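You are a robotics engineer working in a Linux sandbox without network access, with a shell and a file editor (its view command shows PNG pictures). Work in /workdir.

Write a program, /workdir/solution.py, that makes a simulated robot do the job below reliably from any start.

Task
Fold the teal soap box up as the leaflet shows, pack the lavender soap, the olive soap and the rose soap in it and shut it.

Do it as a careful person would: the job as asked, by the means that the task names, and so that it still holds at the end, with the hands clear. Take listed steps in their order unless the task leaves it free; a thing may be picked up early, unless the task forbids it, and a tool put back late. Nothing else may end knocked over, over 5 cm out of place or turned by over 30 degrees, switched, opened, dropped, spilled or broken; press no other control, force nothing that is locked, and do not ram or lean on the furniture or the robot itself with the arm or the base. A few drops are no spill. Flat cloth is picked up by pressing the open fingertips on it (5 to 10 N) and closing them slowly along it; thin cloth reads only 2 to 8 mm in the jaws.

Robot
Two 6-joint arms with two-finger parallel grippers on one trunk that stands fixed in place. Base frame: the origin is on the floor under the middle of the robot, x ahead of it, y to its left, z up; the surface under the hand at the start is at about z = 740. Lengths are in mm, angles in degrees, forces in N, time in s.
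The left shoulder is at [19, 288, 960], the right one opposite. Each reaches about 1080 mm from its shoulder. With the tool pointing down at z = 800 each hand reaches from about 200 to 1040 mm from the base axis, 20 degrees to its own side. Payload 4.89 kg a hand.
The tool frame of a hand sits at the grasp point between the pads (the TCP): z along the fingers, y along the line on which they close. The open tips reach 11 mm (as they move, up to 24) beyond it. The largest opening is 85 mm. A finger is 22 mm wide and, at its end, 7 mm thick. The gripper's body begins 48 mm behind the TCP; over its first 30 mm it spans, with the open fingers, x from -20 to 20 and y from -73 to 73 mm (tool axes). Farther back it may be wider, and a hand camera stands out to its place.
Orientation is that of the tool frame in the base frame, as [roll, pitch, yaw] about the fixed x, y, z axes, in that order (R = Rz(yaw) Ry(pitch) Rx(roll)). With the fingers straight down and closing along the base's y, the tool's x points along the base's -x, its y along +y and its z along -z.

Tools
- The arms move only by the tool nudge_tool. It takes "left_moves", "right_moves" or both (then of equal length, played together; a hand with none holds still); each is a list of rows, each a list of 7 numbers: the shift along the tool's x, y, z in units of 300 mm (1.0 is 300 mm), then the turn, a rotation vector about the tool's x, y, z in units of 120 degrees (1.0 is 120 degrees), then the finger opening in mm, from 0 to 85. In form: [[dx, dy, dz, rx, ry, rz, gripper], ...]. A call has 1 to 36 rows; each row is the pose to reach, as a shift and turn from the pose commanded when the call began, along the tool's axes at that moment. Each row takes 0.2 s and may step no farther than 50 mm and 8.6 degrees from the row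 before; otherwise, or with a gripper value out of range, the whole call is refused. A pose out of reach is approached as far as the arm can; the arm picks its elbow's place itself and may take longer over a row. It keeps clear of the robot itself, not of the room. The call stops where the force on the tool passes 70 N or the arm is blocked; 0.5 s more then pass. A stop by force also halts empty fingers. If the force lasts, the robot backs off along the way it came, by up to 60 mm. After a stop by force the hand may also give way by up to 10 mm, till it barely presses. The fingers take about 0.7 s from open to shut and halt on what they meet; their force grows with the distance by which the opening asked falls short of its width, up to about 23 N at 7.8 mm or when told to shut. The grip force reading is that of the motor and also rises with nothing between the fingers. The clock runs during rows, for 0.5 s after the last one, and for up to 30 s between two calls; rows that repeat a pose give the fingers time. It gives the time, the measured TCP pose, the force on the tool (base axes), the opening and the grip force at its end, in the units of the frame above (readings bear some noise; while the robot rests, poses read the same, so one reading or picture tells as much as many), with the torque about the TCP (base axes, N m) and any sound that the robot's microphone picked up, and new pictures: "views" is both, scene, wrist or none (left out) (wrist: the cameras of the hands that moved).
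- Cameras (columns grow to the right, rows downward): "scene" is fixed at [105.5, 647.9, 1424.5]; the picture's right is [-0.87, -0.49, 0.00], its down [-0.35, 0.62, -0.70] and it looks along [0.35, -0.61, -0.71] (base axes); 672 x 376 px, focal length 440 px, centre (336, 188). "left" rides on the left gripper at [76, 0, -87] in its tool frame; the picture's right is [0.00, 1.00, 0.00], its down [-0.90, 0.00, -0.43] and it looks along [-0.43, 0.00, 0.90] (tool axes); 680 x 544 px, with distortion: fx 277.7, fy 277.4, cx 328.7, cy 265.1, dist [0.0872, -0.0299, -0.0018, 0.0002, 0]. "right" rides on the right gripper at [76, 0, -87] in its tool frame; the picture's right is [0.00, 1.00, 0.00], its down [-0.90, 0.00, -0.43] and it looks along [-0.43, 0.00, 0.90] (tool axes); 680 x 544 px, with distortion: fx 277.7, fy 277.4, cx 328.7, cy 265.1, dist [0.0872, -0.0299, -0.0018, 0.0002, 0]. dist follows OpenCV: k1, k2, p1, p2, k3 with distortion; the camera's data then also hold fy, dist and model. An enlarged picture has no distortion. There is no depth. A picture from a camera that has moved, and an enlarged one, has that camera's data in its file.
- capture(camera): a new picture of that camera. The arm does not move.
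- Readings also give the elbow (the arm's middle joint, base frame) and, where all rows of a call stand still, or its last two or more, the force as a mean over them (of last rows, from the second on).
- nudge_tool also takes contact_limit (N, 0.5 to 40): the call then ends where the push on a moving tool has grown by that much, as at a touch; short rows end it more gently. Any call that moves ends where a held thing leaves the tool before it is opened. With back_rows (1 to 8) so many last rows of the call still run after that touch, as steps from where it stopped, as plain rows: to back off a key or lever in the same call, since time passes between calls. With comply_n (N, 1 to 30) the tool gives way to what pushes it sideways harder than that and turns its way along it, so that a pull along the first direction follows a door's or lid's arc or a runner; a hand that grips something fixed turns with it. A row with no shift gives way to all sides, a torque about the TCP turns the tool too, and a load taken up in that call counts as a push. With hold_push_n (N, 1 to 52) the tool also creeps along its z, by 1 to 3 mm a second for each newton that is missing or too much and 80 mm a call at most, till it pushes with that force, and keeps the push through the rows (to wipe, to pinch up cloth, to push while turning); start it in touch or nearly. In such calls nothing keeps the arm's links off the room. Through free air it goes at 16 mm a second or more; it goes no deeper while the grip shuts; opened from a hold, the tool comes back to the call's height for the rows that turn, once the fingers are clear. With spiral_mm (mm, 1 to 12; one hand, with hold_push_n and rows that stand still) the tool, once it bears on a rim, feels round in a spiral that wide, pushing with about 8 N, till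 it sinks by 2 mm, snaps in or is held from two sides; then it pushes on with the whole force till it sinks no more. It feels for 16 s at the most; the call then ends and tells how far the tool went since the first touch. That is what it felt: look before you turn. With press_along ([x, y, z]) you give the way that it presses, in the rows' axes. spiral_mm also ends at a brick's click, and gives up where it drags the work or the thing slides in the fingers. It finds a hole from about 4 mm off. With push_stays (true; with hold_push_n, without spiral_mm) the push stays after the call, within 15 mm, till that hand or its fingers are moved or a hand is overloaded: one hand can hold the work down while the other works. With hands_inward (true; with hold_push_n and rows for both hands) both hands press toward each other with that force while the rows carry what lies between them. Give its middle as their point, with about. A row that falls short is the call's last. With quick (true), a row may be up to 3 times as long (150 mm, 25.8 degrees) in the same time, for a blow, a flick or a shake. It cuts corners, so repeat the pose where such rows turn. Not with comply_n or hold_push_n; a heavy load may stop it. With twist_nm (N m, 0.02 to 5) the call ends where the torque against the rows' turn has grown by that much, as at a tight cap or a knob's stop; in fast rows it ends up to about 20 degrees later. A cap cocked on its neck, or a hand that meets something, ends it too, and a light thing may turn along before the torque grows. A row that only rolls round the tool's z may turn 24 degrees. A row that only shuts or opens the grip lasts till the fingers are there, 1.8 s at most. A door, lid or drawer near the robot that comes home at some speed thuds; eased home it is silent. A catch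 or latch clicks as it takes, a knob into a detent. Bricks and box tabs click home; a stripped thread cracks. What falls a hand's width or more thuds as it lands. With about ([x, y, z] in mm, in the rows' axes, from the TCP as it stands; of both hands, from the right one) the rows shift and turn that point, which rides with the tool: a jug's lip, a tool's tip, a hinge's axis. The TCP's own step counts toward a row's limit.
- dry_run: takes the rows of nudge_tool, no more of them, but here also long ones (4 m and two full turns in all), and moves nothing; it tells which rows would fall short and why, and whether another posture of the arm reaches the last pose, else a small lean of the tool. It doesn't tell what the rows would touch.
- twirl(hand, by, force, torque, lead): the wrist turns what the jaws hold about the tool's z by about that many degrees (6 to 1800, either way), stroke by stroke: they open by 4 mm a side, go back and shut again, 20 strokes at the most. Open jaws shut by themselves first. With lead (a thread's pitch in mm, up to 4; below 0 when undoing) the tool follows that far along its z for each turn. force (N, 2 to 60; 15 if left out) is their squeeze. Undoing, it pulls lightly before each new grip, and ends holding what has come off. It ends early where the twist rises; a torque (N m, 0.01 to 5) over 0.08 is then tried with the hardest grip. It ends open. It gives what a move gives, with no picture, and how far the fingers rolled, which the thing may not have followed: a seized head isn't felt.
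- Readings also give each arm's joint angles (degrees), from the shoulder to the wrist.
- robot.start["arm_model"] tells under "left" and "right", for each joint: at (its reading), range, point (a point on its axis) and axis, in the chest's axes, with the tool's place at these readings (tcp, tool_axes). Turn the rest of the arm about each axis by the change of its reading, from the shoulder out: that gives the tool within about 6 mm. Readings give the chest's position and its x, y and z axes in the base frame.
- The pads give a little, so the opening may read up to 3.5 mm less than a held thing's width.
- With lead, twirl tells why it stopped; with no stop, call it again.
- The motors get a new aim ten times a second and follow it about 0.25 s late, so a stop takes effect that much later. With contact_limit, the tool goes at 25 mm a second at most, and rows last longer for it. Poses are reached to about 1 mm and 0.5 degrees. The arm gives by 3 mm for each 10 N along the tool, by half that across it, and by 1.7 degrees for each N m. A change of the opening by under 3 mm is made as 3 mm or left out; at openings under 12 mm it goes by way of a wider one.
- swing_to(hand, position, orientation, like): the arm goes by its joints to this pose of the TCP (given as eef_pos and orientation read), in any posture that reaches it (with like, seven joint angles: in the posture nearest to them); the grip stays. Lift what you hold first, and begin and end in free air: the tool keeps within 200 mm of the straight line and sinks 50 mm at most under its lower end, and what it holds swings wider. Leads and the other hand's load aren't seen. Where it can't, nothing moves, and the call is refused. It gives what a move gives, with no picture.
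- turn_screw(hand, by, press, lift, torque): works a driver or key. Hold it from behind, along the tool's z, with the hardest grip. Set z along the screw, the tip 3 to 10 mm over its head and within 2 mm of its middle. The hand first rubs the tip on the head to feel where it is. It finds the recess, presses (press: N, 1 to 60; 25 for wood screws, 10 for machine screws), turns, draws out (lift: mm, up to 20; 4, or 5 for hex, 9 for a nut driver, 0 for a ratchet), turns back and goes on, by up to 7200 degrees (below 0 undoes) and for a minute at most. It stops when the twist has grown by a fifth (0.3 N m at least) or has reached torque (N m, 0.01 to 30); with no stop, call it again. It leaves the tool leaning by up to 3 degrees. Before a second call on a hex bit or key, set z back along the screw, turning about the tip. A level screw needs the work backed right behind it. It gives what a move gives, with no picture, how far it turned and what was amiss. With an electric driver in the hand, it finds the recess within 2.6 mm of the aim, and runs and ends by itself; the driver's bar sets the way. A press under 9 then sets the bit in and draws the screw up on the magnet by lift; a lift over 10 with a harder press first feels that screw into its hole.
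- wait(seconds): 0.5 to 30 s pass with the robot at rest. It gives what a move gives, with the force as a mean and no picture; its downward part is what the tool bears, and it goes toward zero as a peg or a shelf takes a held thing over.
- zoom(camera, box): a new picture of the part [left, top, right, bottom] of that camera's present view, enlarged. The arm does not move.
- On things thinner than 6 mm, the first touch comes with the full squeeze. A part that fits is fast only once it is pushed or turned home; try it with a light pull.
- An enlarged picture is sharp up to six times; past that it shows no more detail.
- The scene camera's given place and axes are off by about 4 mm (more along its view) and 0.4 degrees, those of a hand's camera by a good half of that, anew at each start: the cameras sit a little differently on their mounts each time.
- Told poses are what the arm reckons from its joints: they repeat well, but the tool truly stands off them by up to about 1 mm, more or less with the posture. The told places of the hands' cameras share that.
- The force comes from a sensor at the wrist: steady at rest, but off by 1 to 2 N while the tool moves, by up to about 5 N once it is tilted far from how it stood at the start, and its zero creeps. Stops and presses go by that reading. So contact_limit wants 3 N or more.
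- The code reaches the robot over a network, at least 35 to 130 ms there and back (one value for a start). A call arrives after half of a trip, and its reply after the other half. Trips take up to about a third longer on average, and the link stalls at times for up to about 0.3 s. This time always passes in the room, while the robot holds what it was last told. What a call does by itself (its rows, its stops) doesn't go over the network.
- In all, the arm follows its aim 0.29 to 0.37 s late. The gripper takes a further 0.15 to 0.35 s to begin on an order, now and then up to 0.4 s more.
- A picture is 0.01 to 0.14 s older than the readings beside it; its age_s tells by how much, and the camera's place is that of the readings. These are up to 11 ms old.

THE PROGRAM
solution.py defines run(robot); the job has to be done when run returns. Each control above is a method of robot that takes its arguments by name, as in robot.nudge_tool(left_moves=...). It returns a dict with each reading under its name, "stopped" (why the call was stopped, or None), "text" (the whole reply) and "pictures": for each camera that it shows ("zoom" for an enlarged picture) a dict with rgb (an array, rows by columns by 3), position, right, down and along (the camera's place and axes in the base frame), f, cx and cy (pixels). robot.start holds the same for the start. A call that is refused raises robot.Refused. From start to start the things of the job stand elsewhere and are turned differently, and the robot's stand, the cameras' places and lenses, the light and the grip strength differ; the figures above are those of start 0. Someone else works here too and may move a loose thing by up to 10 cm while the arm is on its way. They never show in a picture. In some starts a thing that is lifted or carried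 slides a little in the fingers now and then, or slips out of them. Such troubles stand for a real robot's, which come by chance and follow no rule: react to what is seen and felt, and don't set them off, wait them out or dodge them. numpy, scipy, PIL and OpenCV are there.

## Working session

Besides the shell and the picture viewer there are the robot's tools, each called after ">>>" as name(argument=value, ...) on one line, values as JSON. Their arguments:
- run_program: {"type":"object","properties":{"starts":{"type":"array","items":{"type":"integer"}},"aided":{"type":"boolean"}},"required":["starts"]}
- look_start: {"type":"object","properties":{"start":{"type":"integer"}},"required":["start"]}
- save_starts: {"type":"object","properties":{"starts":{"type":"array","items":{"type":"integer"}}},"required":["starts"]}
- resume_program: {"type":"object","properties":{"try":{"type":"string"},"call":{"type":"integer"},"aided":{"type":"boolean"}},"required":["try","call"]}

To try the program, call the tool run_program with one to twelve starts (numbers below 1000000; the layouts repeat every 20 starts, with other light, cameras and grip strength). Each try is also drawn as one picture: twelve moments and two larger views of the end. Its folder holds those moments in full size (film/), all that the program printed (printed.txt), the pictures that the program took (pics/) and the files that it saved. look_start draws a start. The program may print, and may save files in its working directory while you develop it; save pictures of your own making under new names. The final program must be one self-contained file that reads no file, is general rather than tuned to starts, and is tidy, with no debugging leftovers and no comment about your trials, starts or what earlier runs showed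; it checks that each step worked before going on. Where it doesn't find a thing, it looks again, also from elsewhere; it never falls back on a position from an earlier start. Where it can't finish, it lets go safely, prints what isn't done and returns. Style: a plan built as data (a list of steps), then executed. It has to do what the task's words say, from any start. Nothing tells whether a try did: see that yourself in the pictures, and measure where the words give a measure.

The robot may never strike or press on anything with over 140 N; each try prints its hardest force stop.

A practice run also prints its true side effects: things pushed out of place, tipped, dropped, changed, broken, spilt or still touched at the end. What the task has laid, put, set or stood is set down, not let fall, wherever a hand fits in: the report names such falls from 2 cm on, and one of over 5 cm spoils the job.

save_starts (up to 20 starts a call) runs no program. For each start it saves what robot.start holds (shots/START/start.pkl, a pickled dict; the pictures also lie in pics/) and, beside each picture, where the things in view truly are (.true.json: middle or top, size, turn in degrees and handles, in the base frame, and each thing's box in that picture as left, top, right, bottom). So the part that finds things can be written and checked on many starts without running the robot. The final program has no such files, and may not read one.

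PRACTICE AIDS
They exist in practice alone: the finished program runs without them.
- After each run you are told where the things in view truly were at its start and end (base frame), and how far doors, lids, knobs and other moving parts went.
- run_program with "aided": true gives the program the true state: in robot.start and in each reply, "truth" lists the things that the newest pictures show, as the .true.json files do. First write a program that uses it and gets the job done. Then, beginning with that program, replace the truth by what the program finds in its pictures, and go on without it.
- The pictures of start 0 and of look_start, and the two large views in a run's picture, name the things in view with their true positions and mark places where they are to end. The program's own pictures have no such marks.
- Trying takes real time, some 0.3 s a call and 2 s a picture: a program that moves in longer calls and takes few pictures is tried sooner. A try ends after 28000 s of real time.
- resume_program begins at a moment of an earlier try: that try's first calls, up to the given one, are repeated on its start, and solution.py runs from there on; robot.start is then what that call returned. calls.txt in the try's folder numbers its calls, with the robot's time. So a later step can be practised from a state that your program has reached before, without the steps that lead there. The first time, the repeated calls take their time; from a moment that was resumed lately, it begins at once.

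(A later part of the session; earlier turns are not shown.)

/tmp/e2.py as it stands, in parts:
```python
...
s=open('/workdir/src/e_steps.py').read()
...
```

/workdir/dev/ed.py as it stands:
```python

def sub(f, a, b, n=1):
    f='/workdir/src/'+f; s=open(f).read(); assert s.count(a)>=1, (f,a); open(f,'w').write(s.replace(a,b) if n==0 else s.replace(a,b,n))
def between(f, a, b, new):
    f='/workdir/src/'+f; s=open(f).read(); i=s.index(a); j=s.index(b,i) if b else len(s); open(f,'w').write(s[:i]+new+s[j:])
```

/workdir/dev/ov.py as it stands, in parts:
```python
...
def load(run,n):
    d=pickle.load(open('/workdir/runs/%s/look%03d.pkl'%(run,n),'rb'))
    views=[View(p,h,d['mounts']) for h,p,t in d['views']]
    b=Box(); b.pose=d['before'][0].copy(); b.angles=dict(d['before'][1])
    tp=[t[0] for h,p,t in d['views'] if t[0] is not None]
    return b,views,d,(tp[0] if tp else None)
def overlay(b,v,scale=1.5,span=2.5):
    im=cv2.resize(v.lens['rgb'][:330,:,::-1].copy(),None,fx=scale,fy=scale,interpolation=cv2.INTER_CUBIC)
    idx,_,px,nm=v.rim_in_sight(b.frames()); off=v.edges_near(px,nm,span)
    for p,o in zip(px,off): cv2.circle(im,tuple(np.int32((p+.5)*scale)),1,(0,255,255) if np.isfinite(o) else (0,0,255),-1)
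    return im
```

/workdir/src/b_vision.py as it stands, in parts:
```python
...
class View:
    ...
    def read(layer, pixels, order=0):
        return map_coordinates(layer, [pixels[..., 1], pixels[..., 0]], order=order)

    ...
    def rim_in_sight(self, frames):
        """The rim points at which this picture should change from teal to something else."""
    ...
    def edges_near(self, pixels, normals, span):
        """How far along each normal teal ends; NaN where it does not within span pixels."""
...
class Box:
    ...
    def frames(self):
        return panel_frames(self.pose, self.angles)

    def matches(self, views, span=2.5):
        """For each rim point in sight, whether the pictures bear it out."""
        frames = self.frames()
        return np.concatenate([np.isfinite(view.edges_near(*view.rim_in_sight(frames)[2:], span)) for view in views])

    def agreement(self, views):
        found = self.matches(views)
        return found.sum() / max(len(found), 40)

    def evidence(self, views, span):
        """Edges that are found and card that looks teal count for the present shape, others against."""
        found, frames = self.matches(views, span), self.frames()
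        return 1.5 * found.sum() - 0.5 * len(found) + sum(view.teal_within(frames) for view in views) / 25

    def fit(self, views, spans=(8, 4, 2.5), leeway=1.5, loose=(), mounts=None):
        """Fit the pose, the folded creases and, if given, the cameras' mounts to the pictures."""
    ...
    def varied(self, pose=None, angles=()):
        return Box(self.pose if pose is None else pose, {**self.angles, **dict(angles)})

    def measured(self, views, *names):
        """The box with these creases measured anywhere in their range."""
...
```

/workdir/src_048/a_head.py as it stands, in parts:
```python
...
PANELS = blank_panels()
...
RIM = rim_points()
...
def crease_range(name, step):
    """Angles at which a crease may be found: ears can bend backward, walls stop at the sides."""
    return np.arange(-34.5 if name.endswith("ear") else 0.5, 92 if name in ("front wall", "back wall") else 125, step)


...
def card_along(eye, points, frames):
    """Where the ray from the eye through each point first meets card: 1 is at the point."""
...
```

```bash
cd /workdir; for s in 80 90 93 84 91 83 95 98; do echo == $s; sed -n '/^12 /,/^16 /p' runs/055_start$s/log.txt | grep -v "grip\|bent\| up \|down\|tipped" | sed 's/ l\[[^]]*\]//; s/ r\[[^]]*\] F\[[^]]*\]//' | tr -s ' ' | cut -c1-130; done
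```

```text
== 80
12 raise_back_wall t495.1
 L38 0.95 bw=21/-0.0 
 L41 0.93 bw=46/21.0 
13 fold_wing t581.4
 L43 0.94 fw=69/0.0 
 squeezed 14.4 F[4.7 1. 0.1] {'fw': 153.0, 'lid': 0.6, 'flap': 1.4, 'bw': 45.3} [501. 98.]
 L44 0.93 fw=92/0.0 
14 fold_wing t652.6
 L46 0.95 nw=69/0.0 
 squeezed 13.1 F[-3.8 -0.3 0. ] {'nw': 157.0, 'lid': 0.4, 'flap': 1.4, 'bw': 44.0} [502. 98.]
 L47 0.93 nw=95/0.0 
15 crease_flap t722.8
 L50 0.95 flap=51/51.7 
16 pack t770.7
== 90
12 raise_back_wall t470.5
 L38 0.95 bw=21/-0.0 
 L41 0.93 bw=46/20.9 
13 fold_wing t555.2
 L42 0.95 e[ 0.4 1.8 -0.1] 
 L43 0.95 fw=68/0.1 
 squeezed 12.5 F[2.8 2.1 0.7] {'fw': 157.0, 'lid': 0.3, 'flap': 1.3, 'bw': 44.5} [429. 152.]
 L44 0.94 fw=93/0.1 
14 fold_wing t625.8
 L46 0.95 nw=68/0.3 
 squeezed 12.9 F[-4.4 3.2 1.5] {'nw': 157.7, 'lid': 0.3, 'flap': 1.3, 'bw': 42.3} [430. 153.]
 L47 0.95 nw=95/0.3 
15 crease_flap t694.8
 L50 0.94 flap=88/52.3 
TROUBLE the flap rests at 88 degrees
 L55 0.94 flap=99/52.3 
TROUBLE the flap rests at 99 degrees
 L58 0.94 flap89/52
 L60 0.94 flap=106/52.3 
TROUBLE the flap rests at 106 degrees
 L65 0.94 flap=118/52.3 
TROUBLE the flap rests at 118 degrees
end {'iw': 88.0, 'lid': 0.1, 'wt': 91.1, 'flap': 52.3, 'FW': 89.3, 'fw': 91.4, 'ffe': 89.6, 'bw': 39.6, 'fbe': 90.7, 'nw': 93.9, '
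== 93
12 raise_back_wall t525.4
 L40 0.95 bw=21/-0.0 
 L43 0.93 bw=46/21.0 
13 fold_wing t614.1
 L44 0.94 e[-0.5 2. -0. ] 
 L45 0.95 fw=68/0.0 
 squeezed 14.5 F[ 4.1 -0.3 -0.5] {'fw': 153.7, 'lid': 0.1, 'flap': 1.4, 'bw': 44.1} [488. 153.]
 L46 0.94 fw=87/0.0 
 squeezed 11.5 F[4. 0.7 0.6] {'fw': 160.4, 'lid': -0.0, 'flap': 1.4, 'bw': 42.4} [489. 153.]
 L47 0.94 fw=93/0.0 
14 fold_wing t718.0
 L49 0.95 nw=69/0.3 
 squeezed 12.9 F[-2.1 0.9 1.6] {'nw': 156.4, 'lid': -0.2, 'flap': 1.3, 'bw': 40.3} [490. 153.]
 L50 0.93 nw=94/0.3 
15 crease_flap t790.6
 L53 0.93 flap=89/51.6 
TROUBLE the flap rests at 89 degrees
 L56 0.95 flap94/52
 L58 0.94 flap=114/51.6 
TROUBLE the flap rests at 114 degrees
 L63 0.94 flap=91/51.6 
TROUBLE the flap rests at 91 degrees
 L66 0.97 flap114/52
 L68 0.94 flap=114/51.6 
TROUBLE the flap rests at 114 degrees
end {'iw': 91.8, 'lid': 0.4, 'wt': 87.3, 'flap': 51.6, 'FW': 89.3, 'fw': 91.7, 'ffe': 89.6, 'bw': 37.6, 'fbe': 90.4, 'nw': 93.1, '
== 84
12 raise_back_wall t498.1
 L38 0.95 bw=21/-0.0 
 L41 0.93 bw=46/20.6 
13 fold_wing t585.7
 L42 0.93 e[ 1.3 1.9 -0.2] 
 L43 0.94 e[0.4 1.8 0.2] fw=68/0.1 
 squeezed 14.4 F[ 2.9 -0.2 0.7] {'fw': 153.2, 'lid': 0.5, 'flap': 1.3, 'bw': 44.7} [498. 112.]
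 L44 0.91 fw=92/0.1 
14 fold_wing t659.8
 L46 0.93 nw=69/0.2 
 squeezed 14.4 F[-4.3 0.8 0.9] {'nw': 155.0, 'lid': 0.2, 'flap': 1.2, 'bw': 43.6} [499. 113.]
 L47 0.91 nw=94/0.2 
15 crease_flap t731.8
 L50 0.94 flap=51/51.7 
16 pack t780.4
== 91
12 raise_back_wall t501.0
 L40 0.95 bw=21/-0.0 
 L43 0.94 bw=46/21.0 
13 fold_wing t585.8
 L45 0.94 fw=67/0.0 
 squeezed 13.7 F[ 4. -0.5 -0.3] {'fw': 155.6, 'lid': 0.2, 'flap': 1.4, 'bw': 45.5} [442. 267.]
 L46 0.90 fw=93/0.0 
14 fold_wing t656.6
 L48 0.95 nw=68/0.4 
 squeezed 13.3 F[-7.4 -0.1 -0.9] {'nw': 155.9, 'lid': 0.1, 'flap': 1.3, 'bw': 44.6} [442. 268.]
 L49 0.91 nw=94/0.4 
15 crease_flap t725.8
 L52 0.94 flap=104/51.1 
TROUBLE the flap rests at 104 degrees
 L57 0.94 flap=114/51.1 
TROUBLE the flap rests at 114 degrees
 L62 0.94 flap=114/51.1 
TROUBLE the flap rests at 114 degrees
 L67 0.94 flap=50/51.1 
16 pack t819.5
== 83
12 raise_back_wall t478.4
 L36 0.95 bw=21/-0.0 
 L39 0.94 bw=46/20.8 
13 fold_wing t567.5
 L41 0.94 fw=68/0.0 
 squeezed 13.6 F[ 3.3 -0.2 -0.4] {'fw': 155.2, 'lid': 0.8, 'flap': 1.3, 'bw': 45.6} [549. 33.]
 L42 0.94 fw=93/0.0 
14 fold_wing t641.8
 L44 0.94 nw=68/0.0 
 squeezed 14.4 F[-4.8 -0.6 -1.4] {'nw': 154.0, 'lid': 0.1, 'flap': 1.3, 'bw': 44.7} [550. 33.]
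 L45 0.93 nw=93/0.0 
15 crease_flap t714.3
 L48 0.94 flap=109/51.4 
TROUBLE the flap rests at 109 degrees
 L53 0.95 flap=51/51.4 
16 pack t779.7
== 95
12 raise_back_wall t479.9
 L36 0.91 e[1.3 2.1 0.2] 
 L38 0.95 e[0.9 2.1 0.1] bw=21/20.3 
 L41 0.93 e[0.3 2.5 0.1] bw=46/45.1 
13 fold_wing t565.3
 L42 0.94 e[0.7 1.9 0.1] 
 L43 0.95 fw=67/0.1 
 squeezed 14.5 F[ 4.8 -0.7 -0.9] {'fw': 153.0, 'lid': 0.7, 'flap': 1.3, 'bw': 43.8} [506. 222.]
 L44 0.93 fw=91/0.1 
14 fold_wing t637.2
 L46 0.94 nw=68/0.1 
 squeezed 13.9 F[-4.9 -0.5 -0.1] {'nw': 155.4, 'lid': 0.3, 'flap': 1.3, 'bw': 42.4} [507. 223.]
 L47 0.94 nw=94/0.1 
15 crease_flap t706.2
 L50 0.95 e[ 0.6 2.8 -0.1] flap=51/52.0 
16 pack t753.7
== 98
12 raise_back_wall t504.0
 L38 0.95 bw=21/-0.0 
 L41 0.94 bw=46/20.7 
13 fold_wing t593.2
 L43 0.94 fw=67/0.0 
 squeezed 6.8 F[ 4.5 -0.6 0.3] {'fw': 153.3, 'lid': 0.6, 'flap': 1.3, 'bw': 45.2} [438. 129.]
 L44 0.93 fw=88/0.0 
 squeezed 14.8 F[ 5. -0.5 0. ] {'fw': 155.7, 'lid': 0.0, 'flap': 1.3, 'bw': 43.3} [438. 129.]
 L45 0.93 fw=91/0.0 
14 fold_wing t697.5
 L47 0.94 nw=69/0.0 
 squeezed 14.8 F[-3.5 -2.5 0.4] {'nw': 153.5, 'lid': -0.3, 'flap': 1.3, 'bw': 42.4} [439. 130.]
 L48 0.95 nw=91/0.0 
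15 crease_flap t769.6
 L51 0.94 flap=86/51.5 
TROUBLE the flap rests at 86 degrees
 L56 0.94 flap=99/51.5 
TROUBLE the flap rests at 99 degrees
 L59 0.95 flap96/52
 L61 0.94 flap=86/51.5 
TROUBLE the flap rests at 86 degrees
 L64 0.95 flap86/52
 L66 0.95 flap=94/51.5 
TROUBLE the flap rests at 94 degrees
end {'iw': 90.8, 'lid': 0.3, 'wt': 88.3, 'flap': 51.5, 'FW': 89.3, 'fw': 90.0, 'ffe': 89.6, 'bw': 39.6, 'fbe': 90.8, 'nw': 90.1, '
```

```bash
cd /workdir && cat src/b_vision.py; cat dev/ov.py dev/off.py
```

```text
# ---------------------------------------------------------------- pictures

CLEAR_ROWS = 300
TEAL_EDGE = -0.33


class View:
    """A hand camera's picture.  mounts holds the shift and turn by which each camera is off."""

    def __init__(self, picture, hand, mounts):
        self.hand, self.mounts, self.lens = hand, mounts, picture
        self.told_axes = np.array([picture["right"], picture["down"], picture["along"]], float)
        self.told_eye = np.array(picture["position"], float) - TABLE * UP
        rgb = picture["rgb"].astype(np.float32)
        colour = np.log((rgb[..., [0, 2]] + 12) / (rgb[..., [1]] + 12))
        red, blue = colour[..., 0], colour[..., 1]
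        woody = (red > -0.02) & (red < 0.32) & (blue > -0.5) & (blue < -0.14) & (rgb[..., 1] > 80)
        if woody.sum() < 500:
            raise Trouble("the table is not in view")
        self.colour = colour - np.median(colour[woody], 0).astype(np.float32)
        self.red = self.colour[..., 0].copy()
        self.dark = (rgb.max(2) < 75) & (self.red > TEAL_EDGE)
        gripper = cv2.morphologyEx(self.dark.astype(np.uint8), cv2.MORPH_OPEN, np.ones((9, 9)))
        self.clear = cv2.dilate(gripper, np.ones((13, 13))) == 0
        self.clear[CLEAR_ROWS:] = False

    def camera(self):
        mount = self.mounts[self.hand]
        return self.told_eye + mount[:3] @ self.told_axes, turn(mount[3:], 1) @ self.told_axes

    def project(self, points):
        """Pixels of points; those outside the lens's field get a place off the picture."""
        eye, axes = self.camera()
        seen = (points - eye) @ axes.T
        x, y = (seen[..., i] / np.maximum(seen[..., 2], 1e-3) for i in (0, 1))
        k1, k2, p1, p2, k3 = self.lens["dist"]
        r2 = x * x + y * y
        bulge = 1 + r2 * (k1 + r2 * (k2 + r2 * k3))
        u = x * bulge + 2 * p1 * x * y + p2 * (r2 + 2 * x * x)
        v = y * bulge + p1 * (r2 + 2 * y * y) + 2 * p2 * x * y
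        pixels = np.stack([self.lens["cx"] + self.lens["f"] * u, self.lens["cy"] + self.lens["fy"] * v], -1)
        return np.where((r2 < 2.2)[..., None], pixels, -50.0)

    @staticmethod
    def read(layer, pixels, order=0):
        return map_coordinates(layer, [pixels[..., 1], pixels[..., 0]], order=order)

    def kinds(self):
        """For each pixel the index of the nearest of COLOURS, or -1 where it is too dark to tell."""
        colour = cv2.GaussianBlur(self.colour, (0, 0), 0.8)
        distances = [((colour - np.float32(known)) ** 2).sum(2) for known in COLOURS.values()]
        return np.where(self.dark, -1, np.argmin(distances, 0))

    def rim_in_sight(self, frames):
        """The rim points at which this picture should change from teal to something else."""
        eye = self.camera()[0]
        axes, shifts = (part[RIM.panel] for part in frames)
        middles = np.einsum("nij,nj->ni", axes, RIM.point) + shifts
        outs = np.einsum("nij,nj->ni", axes, RIM.out)
        faces = HALF_CARD * np.sign(((eye - middles) * axes[:, :, 2]).sum(1))
        points = middles + faces[:, None] * axes[:, :, 2]
        pixels = self.project(points)
        along = self.project(points + np.cross(axes[:, :, 2], outs)) - pixels
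        normals = along[:, ::-1] * (1, -1) / (np.linalg.norm(along, axis=1, keepdims=True) + 1e-9)
        width = ((self.project(points + outs) - pixels) * normals).sum(1)
        rays = (eye - points) / np.linalg.norm(eye - points, axis=1, keepdims=True)
        cut_shows = ~RIM.creased & ((rays * outs).sum(1) > 0.5)
        against_room = np.isinf(card_along(eye, middles + 5.5 * outs, frames))
        wanted = ((cut_shows | against_room) & (card_along(eye, points, frames) > 0.99)
                  & self.read(self.clear, pixels) & (np.abs(width) > 0.1))
        index = np.flatnonzero(wanted)
        return index, faces[index], pixels[index], (normals * np.sign(width)[:, None])[index]

    def teal_within(self, frames):
        """The teal pixels less the other ones inside the outline of the box."""
        points = np.einsum("nij,nj->ni", frames[0][RIM.panel], RIM.point) + frames[1][RIM.panel]
        pixels, inside = self.project(points), np.zeros(self.red.shape, np.uint8)
        for index in range(len(PANELS)):
            outline = pixels[(RIM.panel == index) & (pixels[:, 0] != -50)]
            if len(outline) > 2:
                cv2.fillPoly(inside, [np.int32(np.round(outline))], 1)
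        colours = self.red[(inside > 0) & self.clear]
        return np.count_nonzero(colours < TEAL_EDGE) - np.count_nonzero(colours > TEAL_EDGE / 3)

    def edges_near(self, pixels, normals, span):
        """How far along each normal teal ends; NaN where it does not within span pixels."""
        offsets = np.arange(-span, span + 0.1, 0.5)
        probes = pixels[:, None] + offsets[None, :, None] * normals[:, None]
        level = self.read(self.red, probes, order=1) - TEAL_EDGE
        ends = (level[:, :-1] < 0) & (level[:, 1:] >= 0) & self.read(self.clear, probes[:, 1:])
        places = offsets[:-1] + 0.5 * level[:, :-1] / np.minimum(level[:, :-1] - level[:, 1:], -1e-6)
        best = np.argmin(np.where(ends, np.abs(places), np.inf), 1)
        return np.where(ends.any(1), places[np.arange(len(best)), best], np.nan)


class Box:
    """Where the box is believed to lie and how far each of its creases is folded."""

    def __init__(self, pose=(0, 0, 0), angles=None):
        self.pose = np.array(pose, float)
        self.angles = angles or {name: 0.0 for name in PANELS if name != "base"}

    def become(self, other):
        self.pose = other.pose
        self.angles.update(other.angles)

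    def frames(self):
        return panel_frames(self.pose, self.angles)

    def matches(self, views, span=2.5):
        """For each rim point in sight, whether the pictures bear it out."""
        frames = self.frames()
        return np.concatenate([np.isfinite(view.edges_near(*view.rim_in_sight(frames)[2:], span)) for view in views])

    def agreement(self, views):
        found = self.matches(views)
        return found.sum() / max(len(found), 40)

    def evidence(self, views, span):
        """Edges that are found and card that looks teal count for the present shape, others against."""
        found, frames = self.matches(views, span), self.frames()
        return 1.5 * found.sum() - 0.5 * len(found) + sum(view.teal_within(frames) for view in views) / 25

    def fit(self, views, spans=(8, 4, 2.5), leeway=1.5, loose=(), mounts=None):
        """Fit the pose, the folded creases and, if given, the cameras' mounts to the pictures."""
        creases = [name for name, angle in self.angles.items() if angle]
        hands = list(mounts or ())
        first = np.concatenate([self.pose, [self.angles[name] for name in creases], np.zeros(6 * len(hands))])
        spread = np.concatenate([[leeway, leeway, leeway / 3], [4 if name in loose else 1 for name in creases],
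                                 ([2.5] * 3 + [0.25] * 3) * len(hands)])

        def adopt(values):
            self.pose = values[:3].copy()
            self.angles.update(zip(creases, values[3:]))
            for hand, mount in zip(hands, values[3 + len(creases):].reshape(-1, 6)):
                mounts[hand] = mount.copy()

        def misfit(values):
            adopt(values)
            axes, shifts = self.frames()
            errors = [(values - first) / spread]
            for view, panel, local, seen, normals in sightings:
                points = np.einsum("nij,nj->ni", axes[panel], local) + shifts[panel]
                error = ((view.project(points) - seen) * normals).sum(1)
                errors.append(error / np.sqrt(1 + np.abs(error) * 6 / span))
            return np.concatenate(errors)

        values = first
        for span in spans:
            sightings = []
            for view in views:
                index, faces, pixels, normals = view.rim_in_sight(self.frames())
                offsets = view.edges_near(pixels, normals, span)
                found = np.isfinite(offsets)
                local = RIM.point[index] + faces[:, None] * UP
                seen = pixels + offsets[:, None] * normals
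                sightings.append((view, RIM.panel[index][found], local[found], seen[found], normals[found]))
            values = least_squares(misfit, values, max_nfev=8, x_scale=np.minimum(spread, 3)).x
            adopt(values)

    def varied(self, pose=None, angles=()):
        return Box(self.pose if pose is None else pose, {**self.angles, **dict(angles)})

    def measured(self, views, *names):
        """The box with these creases measured anywhere in their range."""
        box = self
        if len(names) > 1:
            shapes = product(*(crease_range(name, 15) for name in names))
            box = max((self.varied(angles=zip(names, shape)) for shape in shapes), key=lambda b: b.evidence(views, 5))
        for name in names:
            trials = [box.varied(angles={name: angle}) for angle in crease_range(name, 2.5)]
            scores = np.array([trial.evidence(views, 3.5) for trial in trials])
            peaks = sorted(np.flatnonzero(scores == maximum_filter1d(scores, 7)), key=lambda peak: -scores[peak])[:3]
            for peak in peaks:
                trials[peak].fit(views, spans=(5, 2.5), loose=names)
            box = max((trials[peak] for peak in peaks), key=lambda b: b.evidence(views, 2))
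        return box


# ---------------------------------------------------------------- the table from above

CELL = 4.0
MAP_X, MAP_Y = np.arange(100, 1000, CELL), np.arange(-700, 800, CELL)


def kind_maps(views, height=0.0):
    """For each picture, the kind of colour seen at each cell of the table; -2 where unseen."""
    cells = grid(MAP_X, MAP_Y)
    points = np.dstack([cells, np.full(cells.shape[:2], height)])
    maps = []
    for view in views:
        pixels = view.project(points)
        maps.append(np.where(view.read(view.clear, pixels), view.read(view.kinds(), pixels), -2))
    return np.array(maps)


def is_kind(kinds, *names):
    return np.isin(kinds, [list(COLOURS).index(name) for name in names])


def to_cells(points):
    return (np.asarray(points)[..., :2] - (MAP_X[0], MAP_Y[0])) / CELL


def paint(shape, polygons):
    """A map of the cells inside any of the polygons, which are given in cells."""
    mask = np.zeros(shape, np.uint8)
    for polygon in polygons:
        cv2.fillConvexPoly(mask, np.int32(np.round(polygon[:, ::-1] * 8)), 1, shift=3)
    return mask


def search_box(box, views):
    """Look over the whole table for a box of that shape."""
    maps = kind_maps(views)
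    teal, seen = is_kind(maps, "teal").sum(0), (maps > -2).sum(0)
    votes = np.where(seen > 0, 2 * teal / np.maximum(seen, 1) - 1, 0).astype(np.float32)
    radius = int(320 / CELL)
    padded = np.pad(votes, radius)
    matches = []
    for yaw in np.arange(-90, 90, 3.0):
        corners = [part[:, :2] / CELL + radius for part in panel_corners((0, 0, yaw), box.angles)]
        shape = paint((2 * radius + 1,) * 2, corners).astype(np.float32)
        _, score, _, (column, row) = cv2.minMaxLoc(cv2.matchTemplate(padded, shape, cv2.TM_CCORR))
        matches.append((score, (MAP_X[row], MAP_Y[column], yaw)))

    def misfit(pose):
        return -sum(view.teal_within(panel_frames(pose, box.angles)) for view in views)

    fits = [minimize(misfit, guess, method="Nelder-Mead", options={
        "initial_simplex": guess + np.vstack([np.zeros(3), np.diag([25, 25, 8])]), "xatol": 1, "fatol": 50})
        for guess in (np.array(max(matches)[1]), box.pose)]
    found = box.varied(min(fits, key=lambda fit: fit.fun).x)
    found.fit(views, spans=(12, 8, 4, 2.5), leeway=50)
    return found
exec(open('/workdir/dev/off.py').read())
def load(run,n):
    d=pickle.load(open('/workdir/runs/%s/look%03d.pkl'%(run,n),'rb'))
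    views=[View(p,h,d['mounts']) for h,p,t in d['views']]
    b=Box(); b.pose=d['before'][0].copy(); b.angles=dict(d['before'][1])
    tp=[t[0] for h,p,t in d['views'] if t[0] is not None]
    return b,views,d,(tp[0] if tp else None)
def overlay(b,v,scale=1.5,span=2.5):
    im=cv2.resize(v.lens['rgb'][:330,:,::-1].copy(),None,fx=scale,fy=scale,interpolation=cv2.INTER_CUBIC)
    idx,_,px,nm=v.rim_in_sight(b.frames()); off=v.edges_near(px,nm,span)
    for p,o in zip(px,off): cv2.circle(im,tuple(np.int32((p+.5)*scale)),1,(0,255,255) if np.isfinite(o) else (0,0,255),-1)
    return im
import sys,pickle,time,glob,os; sys.path.insert(0,'/workdir/dev')
exec(''.join(open(f).read() for f in sorted(glob.glob('/workdir/src/[a-d]_*.py'))))
from lay import truth,boxpose,rect
np.set_printoptions(precision=2,suppress=True,linewidth=200)
```

```bash
cd /workdir && cat > /tmp/o.py <<'E'
exec(open('/workdir/dev/ov.py').read())
b,views,d,tp=load('055_start90',50)
print({k:round(v,1) for k,v in b.angles.items()})
ims=[]
for a in (52,88):
    bb=b.varied(angles={'flap':a,'back wall':39.6}); bb.fit(views)
    ims.append(np.hstack([overlay(bb,v,1.1) for v in views]))
cv2.imwrite('/tmp/o.png',np.vstack(ims))
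for bw in (b.angles['back wall'],39.6):
  print(bw,[int(b.varied(angles={'flap':a,'back wall':bw}).evidence(views,3.5)) for a in range(0,125,5)])
E
python3 /tmp/o.py
```

```text
{'front wall': np.float64(86.9), 'wall top': np.float64(87.0), 'inner wall': np.float64(92.0), 'back wall': np.float64(40.4), 'lid': 0.0, 'flap': 0.0, 'near side': np.float64(91.1), 'near front ear': np.float64(89.5), 'near back ear': np.float64(96.6), 'near wing': np.float64(94.9), 'far side': np.float64(89.7), 'far front ear': np.float64(89.5), 'far back ear': np.float64(91.6), 'far wing': np.float64(92.3)}
40.36636389383937 [1435, 1468, 1503, 1537, 1577, 1671, 1668, 1657, 1666, 1690, 1744, 1684, 1684, 1681, 1680, 1681, 1679, 1696, 1699, 1698, 1698, 1697, 1698, 1695, 1695]
39.6 [1411, 1444, 1477, 1515, 1551, 1636, 1717, 1632, 1673, 1676, 1788, 1789, 1725, 1723, 1723, 1727, 1724, 1746, 1746, 1745, 1745, 1744, 1745, 1744, 1744]
```

View /tmp/o.png

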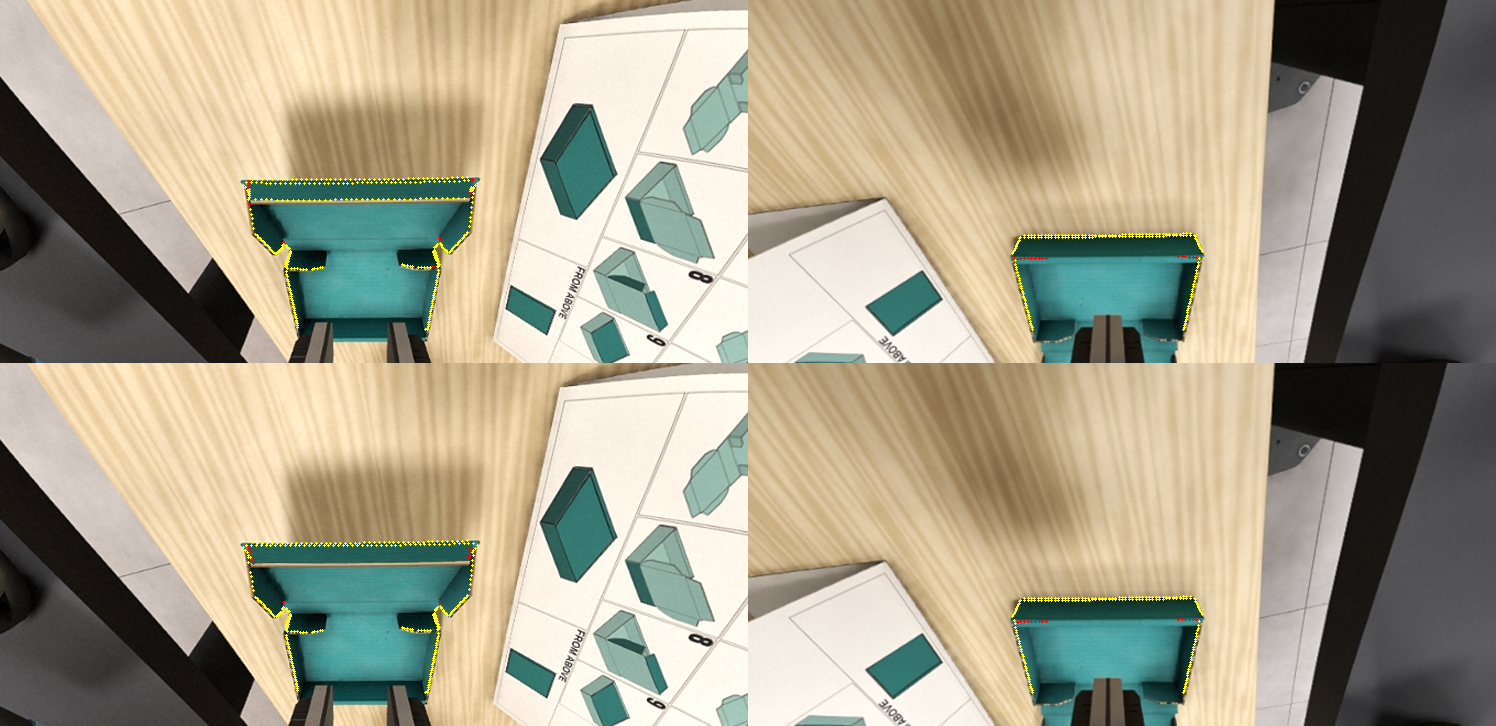

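```bash
cd /workdir && cat > /tmp/o.py <<'E'
exec(open('/workdir/dev/ov.py').read())
for run,n in (('055_start90',50),('055_start93',53),('055_start91',52),('055_start83',48),('055_start98',51),('055_start80',50)):
    b,views,d,tp=load(run,n); name='flap'
    trials=[b.varied(angles={name:a}) for a in crease_range(name,2.5)]
    scores=np.array([t.evidence(views,3.5) for t in trials])
    peaks=sorted(np.flatnonzero(scores==maximum_filter1d(scores,7)),key=lambda p:-scores[p])[:3]
    out=[]
    for p in peaks:
        a0=trials[p].angles[name]; trials[p].fit(views,spans=(5,2.5),loose=[name]); t=trials[p]
        f=t.matches(views,2)
        out.append('%.0f(%d)->%.1f bw%.1f ev%d found %d/%d'%(a0,scores[p],t.angles[name],t.angles['back wall'],t.evidence(views,2),f.sum(),len(f)))
    print(run,'%.1f'%b.angles['back wall'],d['truth']['back wall'],out)
E
python3 /tmp/o.py
```

```text
055_start90 40.4 40.1 ['53(1745)->51.4 bw40.1 ev1711 found 481/565', '90(1699)->93.3 bw39.9 ev1742 found 482/517', '93(1699)->95.8 bw39.9 ev1744 found 483/516']
055_start93 38.6 38.4 ['48(1752)->50.4 bw38.4 ev1755 found 477/518', '26(1695)->28.1 bw38.4 ev1674 found 429/522', '86(1685)->88.3 bw38.1 ev1757 found 472/516']
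055_start91 42.5 42.1 ['46(1693)->48.7 bw42.4 ev1667 found 476/557', '86(1641)->88.5 bw42.0 ev1687 found 468/510', '100(1639)->103.5 bw41.9 ev1700 found 476/507']
055_start83 42.8 42.2 ['50(1692)->50.2 bw42.6 ev1672 found 492/563', '80(1644)->83.6 bw42.5 ev1657 found 467/516', '106(1641)->108.5 bw42.3 ev1677 found 478/510']
055_start98 40.9 40.6 ['46(1702)->49.1 bw40.6 ev1682 found 479/559', '23(1665)->24.6 bw40.5 ev1605 found 388/430', '83(1635)->85.8 bw40.2 ev1707 found 474/509']
055_start80 42.6 41.9 ['53(1740)->50.9 bw42.6 ev1704 found 504/553', '88(1696)->91.4 bw42.4 ev1682 found 474/507', '108(1692)->111.3 bw42.3 ev1684 found 474/502']
```

```bash
cd /workdir && cat > /tmp/o.py <<'E'
exec(open('/workdir/dev/ov.py').read())
b,views,d,tp=load('055_start90',50); name='flap'
t=b.varied(angles={name:53.}); t.fit(views,spans=(5,2.5),loose=[name])
v=views[0]; idx,f,px,nm=v.rim_in_sight(t.frames()); off=v.edges_near(px,nm,6)
for k in ('flap','lid'):
  m=RIM.panel[idx]==list(PANELS).index(k)
  for p,q,o,n,ff in list(zip(RIM.point[idx][m],px[m],off[m],nm[m],f[m]))[::7]: print(k,p[:2],q,n,ff,'%.1f'%o)
print(v.red[172:190,330].round(2)); print(v.dark[172:190,330]*1)
cv2.imwrite('/tmp/o.png',overlay(t,v,5,2)[750:1150,1050:2250])
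E
python3 /tmp/o.py
```

```text
flap [-87.81 249.7 ] [229.37 162.92] [ 0.01 -1.  ] -1.4 -0.7
flap [-59.87 249.7 ] [260.6  163.13] [ 0. -1.] -1.4 -1.0
flap [-31.93 249.7 ] [291.54 163.17] [-0. -1.] -1.4 -0.4
flap [ -3.99 249.7 ] [322.34 163.02] [-0.01 -1.  ] -1.4 -0.6
flap [ 23.95 249.7 ] [353.15 162.66] [-0.02 -1.  ] -1.4 -0.5
flap [ 51.89 249.7 ] [384.16 162.1 ] [-0.02 -1.  ] -1.4 -0.6
flap [ 79.83 249.7 ] [415.51 161.34] [-0.03 -1.  ] -1.4 -0.6
flap [ 86.05 268.1 ] [427.83 169.68] [0.99 0.14] -1.4 2.4
flap [ 68.55 286.5 ] [411.56 179.76] [0.02 1.  ] -1.4 -0.2
flap [ 41.13 286.5 ] [377.25 180.47] [0.02 1.  ] -1.4 0.2
flap [ 13.71 286.5 ] [343.34 180.98] [0.01 1.  ] -1.4 -0.1
flap [-13.71 286.5 ] [309.59 181.27] [0.01 1.  ] -1.4 0.0
flap [-41.13 286.5 ] [275.78 181.36] [-0.  1.] -1.4 0.1
flap [-68.55 286.5 ] [241.69 181.26] [-0.01  1.  ] -1.4 -0.0
flap [-86.05 268.1 ] [225.86 171.52] [-0.99  0.11] -1.4 1.7
lid [ 97.2  234.05] [428.73 172.63] [0.82 0.58] 1.4 1.2
lid [ 81.33 249.7 ] [416.94 164.34] [-0.03 -1.  ] 1.4 2.4
lid [ 53.56 249.7 ] [385.85 165.08] [-0.02 -1.  ] 1.4 2.4
lid [ 25.79 249.7 ] [355.12 165.64] [-0.02 -1.  ] 1.4 2.6
lid [ -1.98 249.7 ] [324.59 166.  ] [-0.01 -1.  ] 1.4 2.4
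lid [-29.76 249.7 ] [294.08 166.17] [-0. -1.] 1.4 2.5
lid [-57.53 249.7 ] [263.45 166.16] [ 0. -1.] 1.4 2.2
lid [-85.3 249.7] [232.53 165.97] [ 0.01 -1.  ] 1.4 2.2
[-0.92 -0.93 -0.99 -0.94 -0.97 -0.97 -0.94 -0.91 -0.74 -0.33 -0.07  0.01 -0.04 -0.29 -0.56 -0.68 -0.72 -0.71]
[0 0 0 0 0 0 0 0 0 0 0 0 0 0 0 0 0 0]
```

View /tmp/o.png

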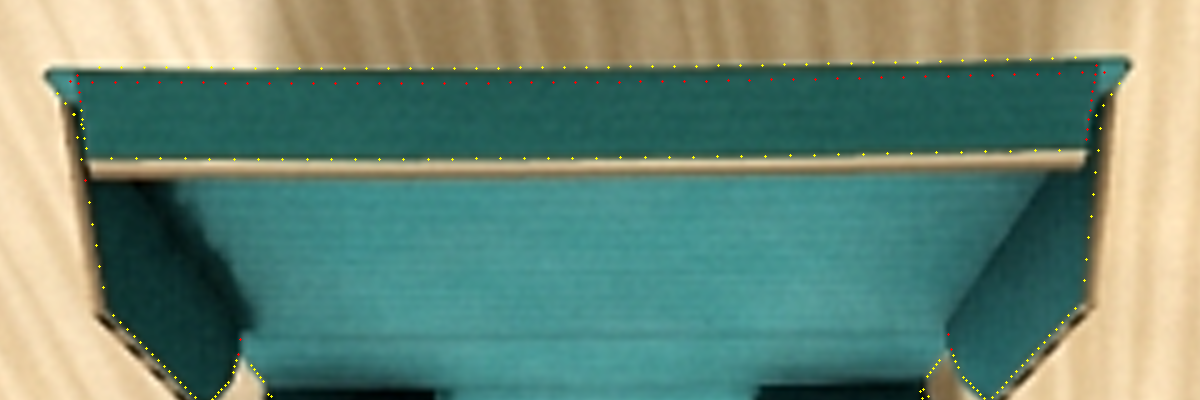

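```bash
cd /workdir && nproc && cp src/b_vision.py /tmp/b_old.py && cat > /tmp/e4.py <<'E'
exec(open('/workdir/dev/ed.py').read())
sub('b_vision.py','''        wanted = ((cut_shows | against_room) & (card_along(eye, points, frames) > 0.99)
''','''        inside_fold = RIM.creased & (faces > 0)
        wanted = ((cut_shows | against_room) & ~inside_fold & (card_along(eye, points, frames) > 0.99)
''')
E
python3 /tmp/e4.py; cat > dev/reg.py <<'E'
# dev/reg.py OUT GLOB... : replay saved looks with the present vision code
import os; os.environ['OMP_NUM_THREADS']=os.environ['OPENBLAS_NUM_THREADS']='1'
exec(open('/workdir/dev/ov.py').read())
cv2.setNumThreads(1)
if os.environ.get('OLD'): exec(open(os.environ['OLD']).read())
from multiprocessing import Pool
def one(f):
    run,n=f.split('/')[-2],int(f[-7:-4]); b,views,d,tp=load(run,n); c=d['crease']
    box=b.measured(views,c) if c else b.varied(); box.fit(views)
    if c and np.abs(box.pose-b.pose).max()>1.2: box=box.measured(views,c)
    return (run,n),(c,box.angles.get(c),box.pose,box.agreement(views),tp,dict(box.angles))
fs=sorted(f for g in sys.argv[2:] for f in glob.glob('/workdir/runs/'+g+'/look*.pkl'))
with Pool(os.cpu_count()) as p: R=dict(p.map(one,fs,4))
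pickle.dump(R,open(sys.argv[1],'wb')); print(len(R))
E
time python3 dev/reg.py /tmp/new.pkl '055*'; time OLD=/tmp/b_old.py python3 dev/reg.py /tmp/old.pkl '055*'
cat > dev/cmp.py <<'E'
import pickle,numpy as np
o,n=(pickle.load(open('/tmp/%s.pkl'%k,'rb')) for k in('old','new'))
for k in o:
    a,b=o[k],n[k]
    if (a[0] and abs(a[1]-b[1])>2.5) or np.abs(a[2]-b[2]).max()>0.8 or b[3]<a[3]-.04: print(k,a[0],a[1] and round(a[1]),b[1] and round(b[1]),(b[2]-a[2]).round(1),round(a[3],2),round(b[3],2))
for R in(o,n):
    e=np.array([v[2]-v[4] for v in R.values() if v[4] is not None]); print(e.mean(0).round(2),e.std(0).round(2),np.min([v[3] for v in R.values()]).round(2))
E
python3 dev/cmp.py
```

```text
2
322
322
('055_start80', 18) near back ear 97 89 [ 0.2 -0.1  0.1] 0.95 0.97
('055_start80', 29) None None None [ 0.3  1.5 -0. ] 0.87 0.84
('055_start80', 36) None None None [-0.   1.4  0. ] 0.93 0.91
('055_start80', 50) flap 51 49 [-0.   0.9 -0. ] 0.95 0.94
('055_start80', 84) None None None [0.2 0.8 0.1] 0.96 0.94
('055_start80', 86) lid 90 91 [0.1 1.  0.2] 0.96 0.95
('055_start83', 24) near front ear 89 89 [0.  0.4 0. ] 0.97 0.92
('055_start83', 28) None None None [-0.   0.5  0. ] 0.98 0.88
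('055_start83', 29) None None None [ 0.1  1.5 -0. ] 0.87 0.84
('055_start83', 34) None None None [ 0.2  1.5 -0. ] 0.91 0.87
('055_start83', 39) back wall 46 46 [0.2 0.9 0. ] 0.94 0.94
('055_start83', 48) flap 109 48 [0.1 1.3 0. ] 0.94 0.94
('055_start83', 53) flap 51 48 [0.2 1.3 0. ] 0.95 0.93
('055_start83', 55) None None None [0.  0.9 0. ] 0.95 0.94
('055_start83', 58) None None None [0.1 0.8 0. ] 0.95 0.94
('055_start83', 64) None None None [0.1 0.9 0. ] 0.95 0.94
('055_start83', 68) None None None [0.  0.8 0. ] 0.95 0.94
('055_start83', 74) None None None [0.1 0.8 0. ] 0.95 0.95
('055_start83', 80) None None None [0.1 0.8 0. ] 0.96 0.95
('055_start83', 88) None None None [ 0.1  1.7 -0. ] 0.95 0.74
('055_start83', 90) lid 90 92 [0.1 1.6 0. ] 0.95 0.74
('055_start84', 28) None None None [0.  0.2 0. ] 0.89 0.84
('055_start84', 29) None None None [ 0.5  1.3 -0.1] 0.86 0.83
('055_start84', 36) None None None [ 0.   1.4 -0.1] 0.92 0.9
('055_start84', 50) flap 51 49 [-0.   0.8 -0. ] 0.94 0.92
('055_start84', 81) None None None [0.1 1.  0. ] 0.95 0.92
('055_start84', 83) lid 90 92 [0.1 0.8 0.1] 0.95 0.93
('055_start90', 18) near back ear 101 94 [ 0.2 -0.1  0.1] 0.95 0.96
('055_start90', 29) None None None [ 0.5  1.5 -0. ] 0.87 0.85
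('055_start90', 36) None None None [ 0.3  1.4 -0. ] 0.91 0.88
('055_start90', 41) back wall 46 46 [ 0.2  0.8 -0. ] 0.93 0.94
('055_start90', 50) flap 88 50 [ 0.2  1.2 -0. ] 0.94 0.93
('055_start90', 55) flap 99 50 [ 0.2  1.  -0. ] 0.94 0.93
('055_start90', 60) flap 106 49 [ 0.3  1.2 -0. ] 0.94 0.92
('055_start90', 65) flap 118 50 [ 0.2  1.1 -0. ] 0.94 0.93
('055_start91', 28) None None None [0.1 0.4 0. ] 0.98 0.83
('055_start91', 29) None None None [ 0.4  1.3 -0.1] 0.87 0.85
('055_start91', 38) None None None [ 0.1  1.5 -0. ] 0.91 0.87
('055_start91', 52) flap 104 48 [0. 1. 0.] 0.94 0.93
('055_start91', 57) flap 114 49 [ 0.  1. -0.] 0.94 0.92
('055_start91', 62) flap 114 48 [-0.   1.1 -0. ] 0.94 0.93
('055_start91', 67) flap 50 48 [0.1 0.9 0. ] 0.94 0.93
('055_start91', 98) None None None [0.1 1.4 0. ] 0.89 0.87
('055_start91', 100) lid 89 91 [ 0.1  1.5 -0.1] 0.89 0.89
('055_start93', 29) None None None [ 0.7  1.3 -0. ] 0.86 0.84
('055_start93', 38) None None None [ 0.1  1.3 -0. ] 0.91 0.88
('055_start93', 53) flap 89 50 [-0.   0.8 -0. ] 0.93 0.93
('055_start93', 58) flap 114 50 [-0.   0.8 -0. ] 0.94 0.93
('055_start93', 63) flap 91 50 [0.1 1.  0. ] 0.94 0.92
('055_start93', 68) flap 114 50 [-0.   0.8 -0. ] 0.94 0.92
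('055_start95', 24) near front ear 89 89 [ 0.   0.4 -0. ] 0.98 0.91
('055_start95', 29) None None None [ 0.   1.4 -0. ] 0.87 0.84
('055_start95', 31) None None None [ 0.  -0.9  0. ] 0.94 0.85
('055_start95', 36) None None None [-0.   1.5 -0. ] 0.91 0.88
('055_start95', 50) flap 51 48 [-0.   1.3  0.1] 0.95 0.93
('055_start95', 52) None None None [0.  0.8 0. ] 0.95 0.93
('055_start95', 58) None None None [0.  0.8 0. ] 0.95 0.94
('055_start95', 61) None None None [0.  0.8 0. ] 0.95 0.94
('055_start95', 67) None None None [0.  0.8 0. ] 0.95 0.94
('055_start95', 70) None None None [-0.   0.9  0. ] 0.95 0.95
('055_start95', 73) None None None [-0.   0.8  0. ] 0.96 0.95
('055_start95', 76) None None None [-0.   0.8  0. ] 0.96 0.95
('055_start95', 79) None None None [-0.   0.8  0. ] 0.96 0.94
('055_start95', 81) None None None [0.  2.  0.1] 0.86 0.73
('055_start95', 83) lid 90 92 [0.  2.1 0.1] 0.83 0.73
('055_start98', 29) None None None [ 0.5  1.5 -0. ] 0.87 0.84
('055_start98', 36) None None None [ 0.4  1.4 -0. ] 0.92 0.88
('055_start98', 41) back wall 46 46 [0.2 0.9 0. ] 0.94 0.93
('055_start98', 51) flap 86 49 [0.2 1.3 0. ] 0.94 0.93
('055_start98', 56) flap 99 49 [0.2 1.3 0. ] 0.94 0.92
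('055_start98', 61) flap 86 49 [0.3 1.3 0. ] 0.94 0.93
('055_start98', 66) flap 94 49 [0.3 1.3 0. ] 0.95 0.93
[ 0.33  0.37 -0.01] [0.64 0.98 0.2 ] 0.83
[0.36 0.65 0.  ] [0.65 1.18 0.2 ] 0.73
real	1m22.749s
user	2m41.302s
sys	0m1.329s

real	1m14.301s
user	2m25.559s
sys	0m1.201s
```

```bash
cd /workdir && cp /tmp/b_old.py src/b_vision.py && cat > /tmp/e4.py <<'E'
exec(open('/workdir/dev/ed.py').read())
sub('b_vision.py','''        """For each rim point in sight, whether the pictures bear it out."""
        frames = self.frames()
        return np.concatenate([np.isfinite(view.edges_near(*view.rim_in_sight(frames)[2:], span)) for view in views])
''','''        """For each rim point in sight, whether the pictures bear it out.  The inside of a fold tells nothing."""
        frames, found = self.frames(), []
        for view in views:
            index, faces, pixels, normals = view.rim_in_sight(frames)
            found.append(np.isfinite(view.edges_near(pixels, normals, span))[~RIM.creased[index] | (faces < 0)])
        return np.concatenate(found)
''')
E
python3 /tmp/e4.py; python3 dev/reg.py /tmp/new.pkl '055*'; python3 dev/cmp.py; python3 dev/reg.py /tmp/new.pkl '047*'; OLD=/tmp/b_old.py python3 dev/reg.py /tmp/old.pkl '047*';  python3 dev/cmp.py
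```

```text
322
('055_start80', 29) None None None [0. 0. 0.] 0.87 0.82
('055_start83', 29) None None None [0. 0. 0.] 0.87 0.83
('055_start83', 48) flap 109 50 [ 0.   0.1 -0. ] 0.94 0.93
('055_start84', 29) None None None [0. 0. 0.] 0.86 0.81
('055_start90', 29) None None None [0. 0. 0.] 0.87 0.83
('055_start90', 50) flap 88 52 [-0.   0.1 -0. ] 0.94 0.93
('055_start90', 55) flap 99 52 [-0.   0.1 -0. ] 0.94 0.93
('055_start90', 60) flap 106 52 [-0.   0.1 -0. ] 0.94 0.93
('055_start90', 65) flap 118 52 [-0.   0.1  0. ] 0.94 0.93
('055_start91', 29) None None None [0. 0. 0.] 0.87 0.83
('055_start91', 52) flap 104 50 [-0.   0.1 -0. ] 0.94 0.93
('055_start91', 57) flap 114 51 [-0.   0.1 -0. ] 0.94 0.92
('055_start91', 62) flap 114 50 [-0.1  0.1 -0. ] 0.94 0.92
('055_start93', 29) None None None [0. 0. 0.] 0.86 0.82
('055_start93', 53) flap 89 52 [-0.1  0.1  0. ] 0.93 0.91
('055_start93', 58) flap 114 52 [-0.1  0.  -0. ] 0.94 0.91
('055_start93', 63) flap 91 52 [0.  0.1 0. ] 0.94 0.92
('055_start93', 68) flap 114 52 [-0.1 -0.   0. ] 0.94 0.91
('055_start95', 29) None None None [0. 0. 0.] 0.87 0.83
('055_start95', 83) lid 90 90 [ 0. -0. -0.] 0.83 0.77
('055_start98', 29) None None None [0. 0. 0.] 0.87 0.83
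('055_start98', 51) flap 86 50 [ 0.   0.1 -0. ] 0.94 0.94
('055_start98', 56) flap 99 51 [0.  0.1 0. ] 0.94 0.93
('055_start98', 61) flap 86 51 [0.  0.1 0. ] 0.94 0.93
('055_start98', 66) flap 94 51 [0.  0.1 0. ] 0.95 0.94
[ 0.33  0.37 -0.01] [0.64 0.98 0.2 ] 0.83
[ 0.33  0.37 -0.01] [0.64 0.98 0.2 ] 0.77
305
305
('047_start43', 29) None None None [0. 0. 0.] 0.87 0.83
('047_start44', 29) None None None [0. 0. 0.] 0.87 0.83
('047_start45', 29) None None None [0. 0. 0.] 0.87 0.83
('047_start47', 29) None None None [0. 0. 0.] 0.87 0.83
('047_start48', 29) None None None [0. 0. 0.] 0.87 0.83
('047_start49', 29) None None None [0. 0. 0.] 0.87 0.83
('047_start52', 29) None None None [0. 0. 0.] 0.88 0.84
[0.66 0.35 0.08] [0.72 1.1  0.2 ] 0.77
[0.66 0.35 0.08] [0.72 1.1  0.2 ] 0.76
```

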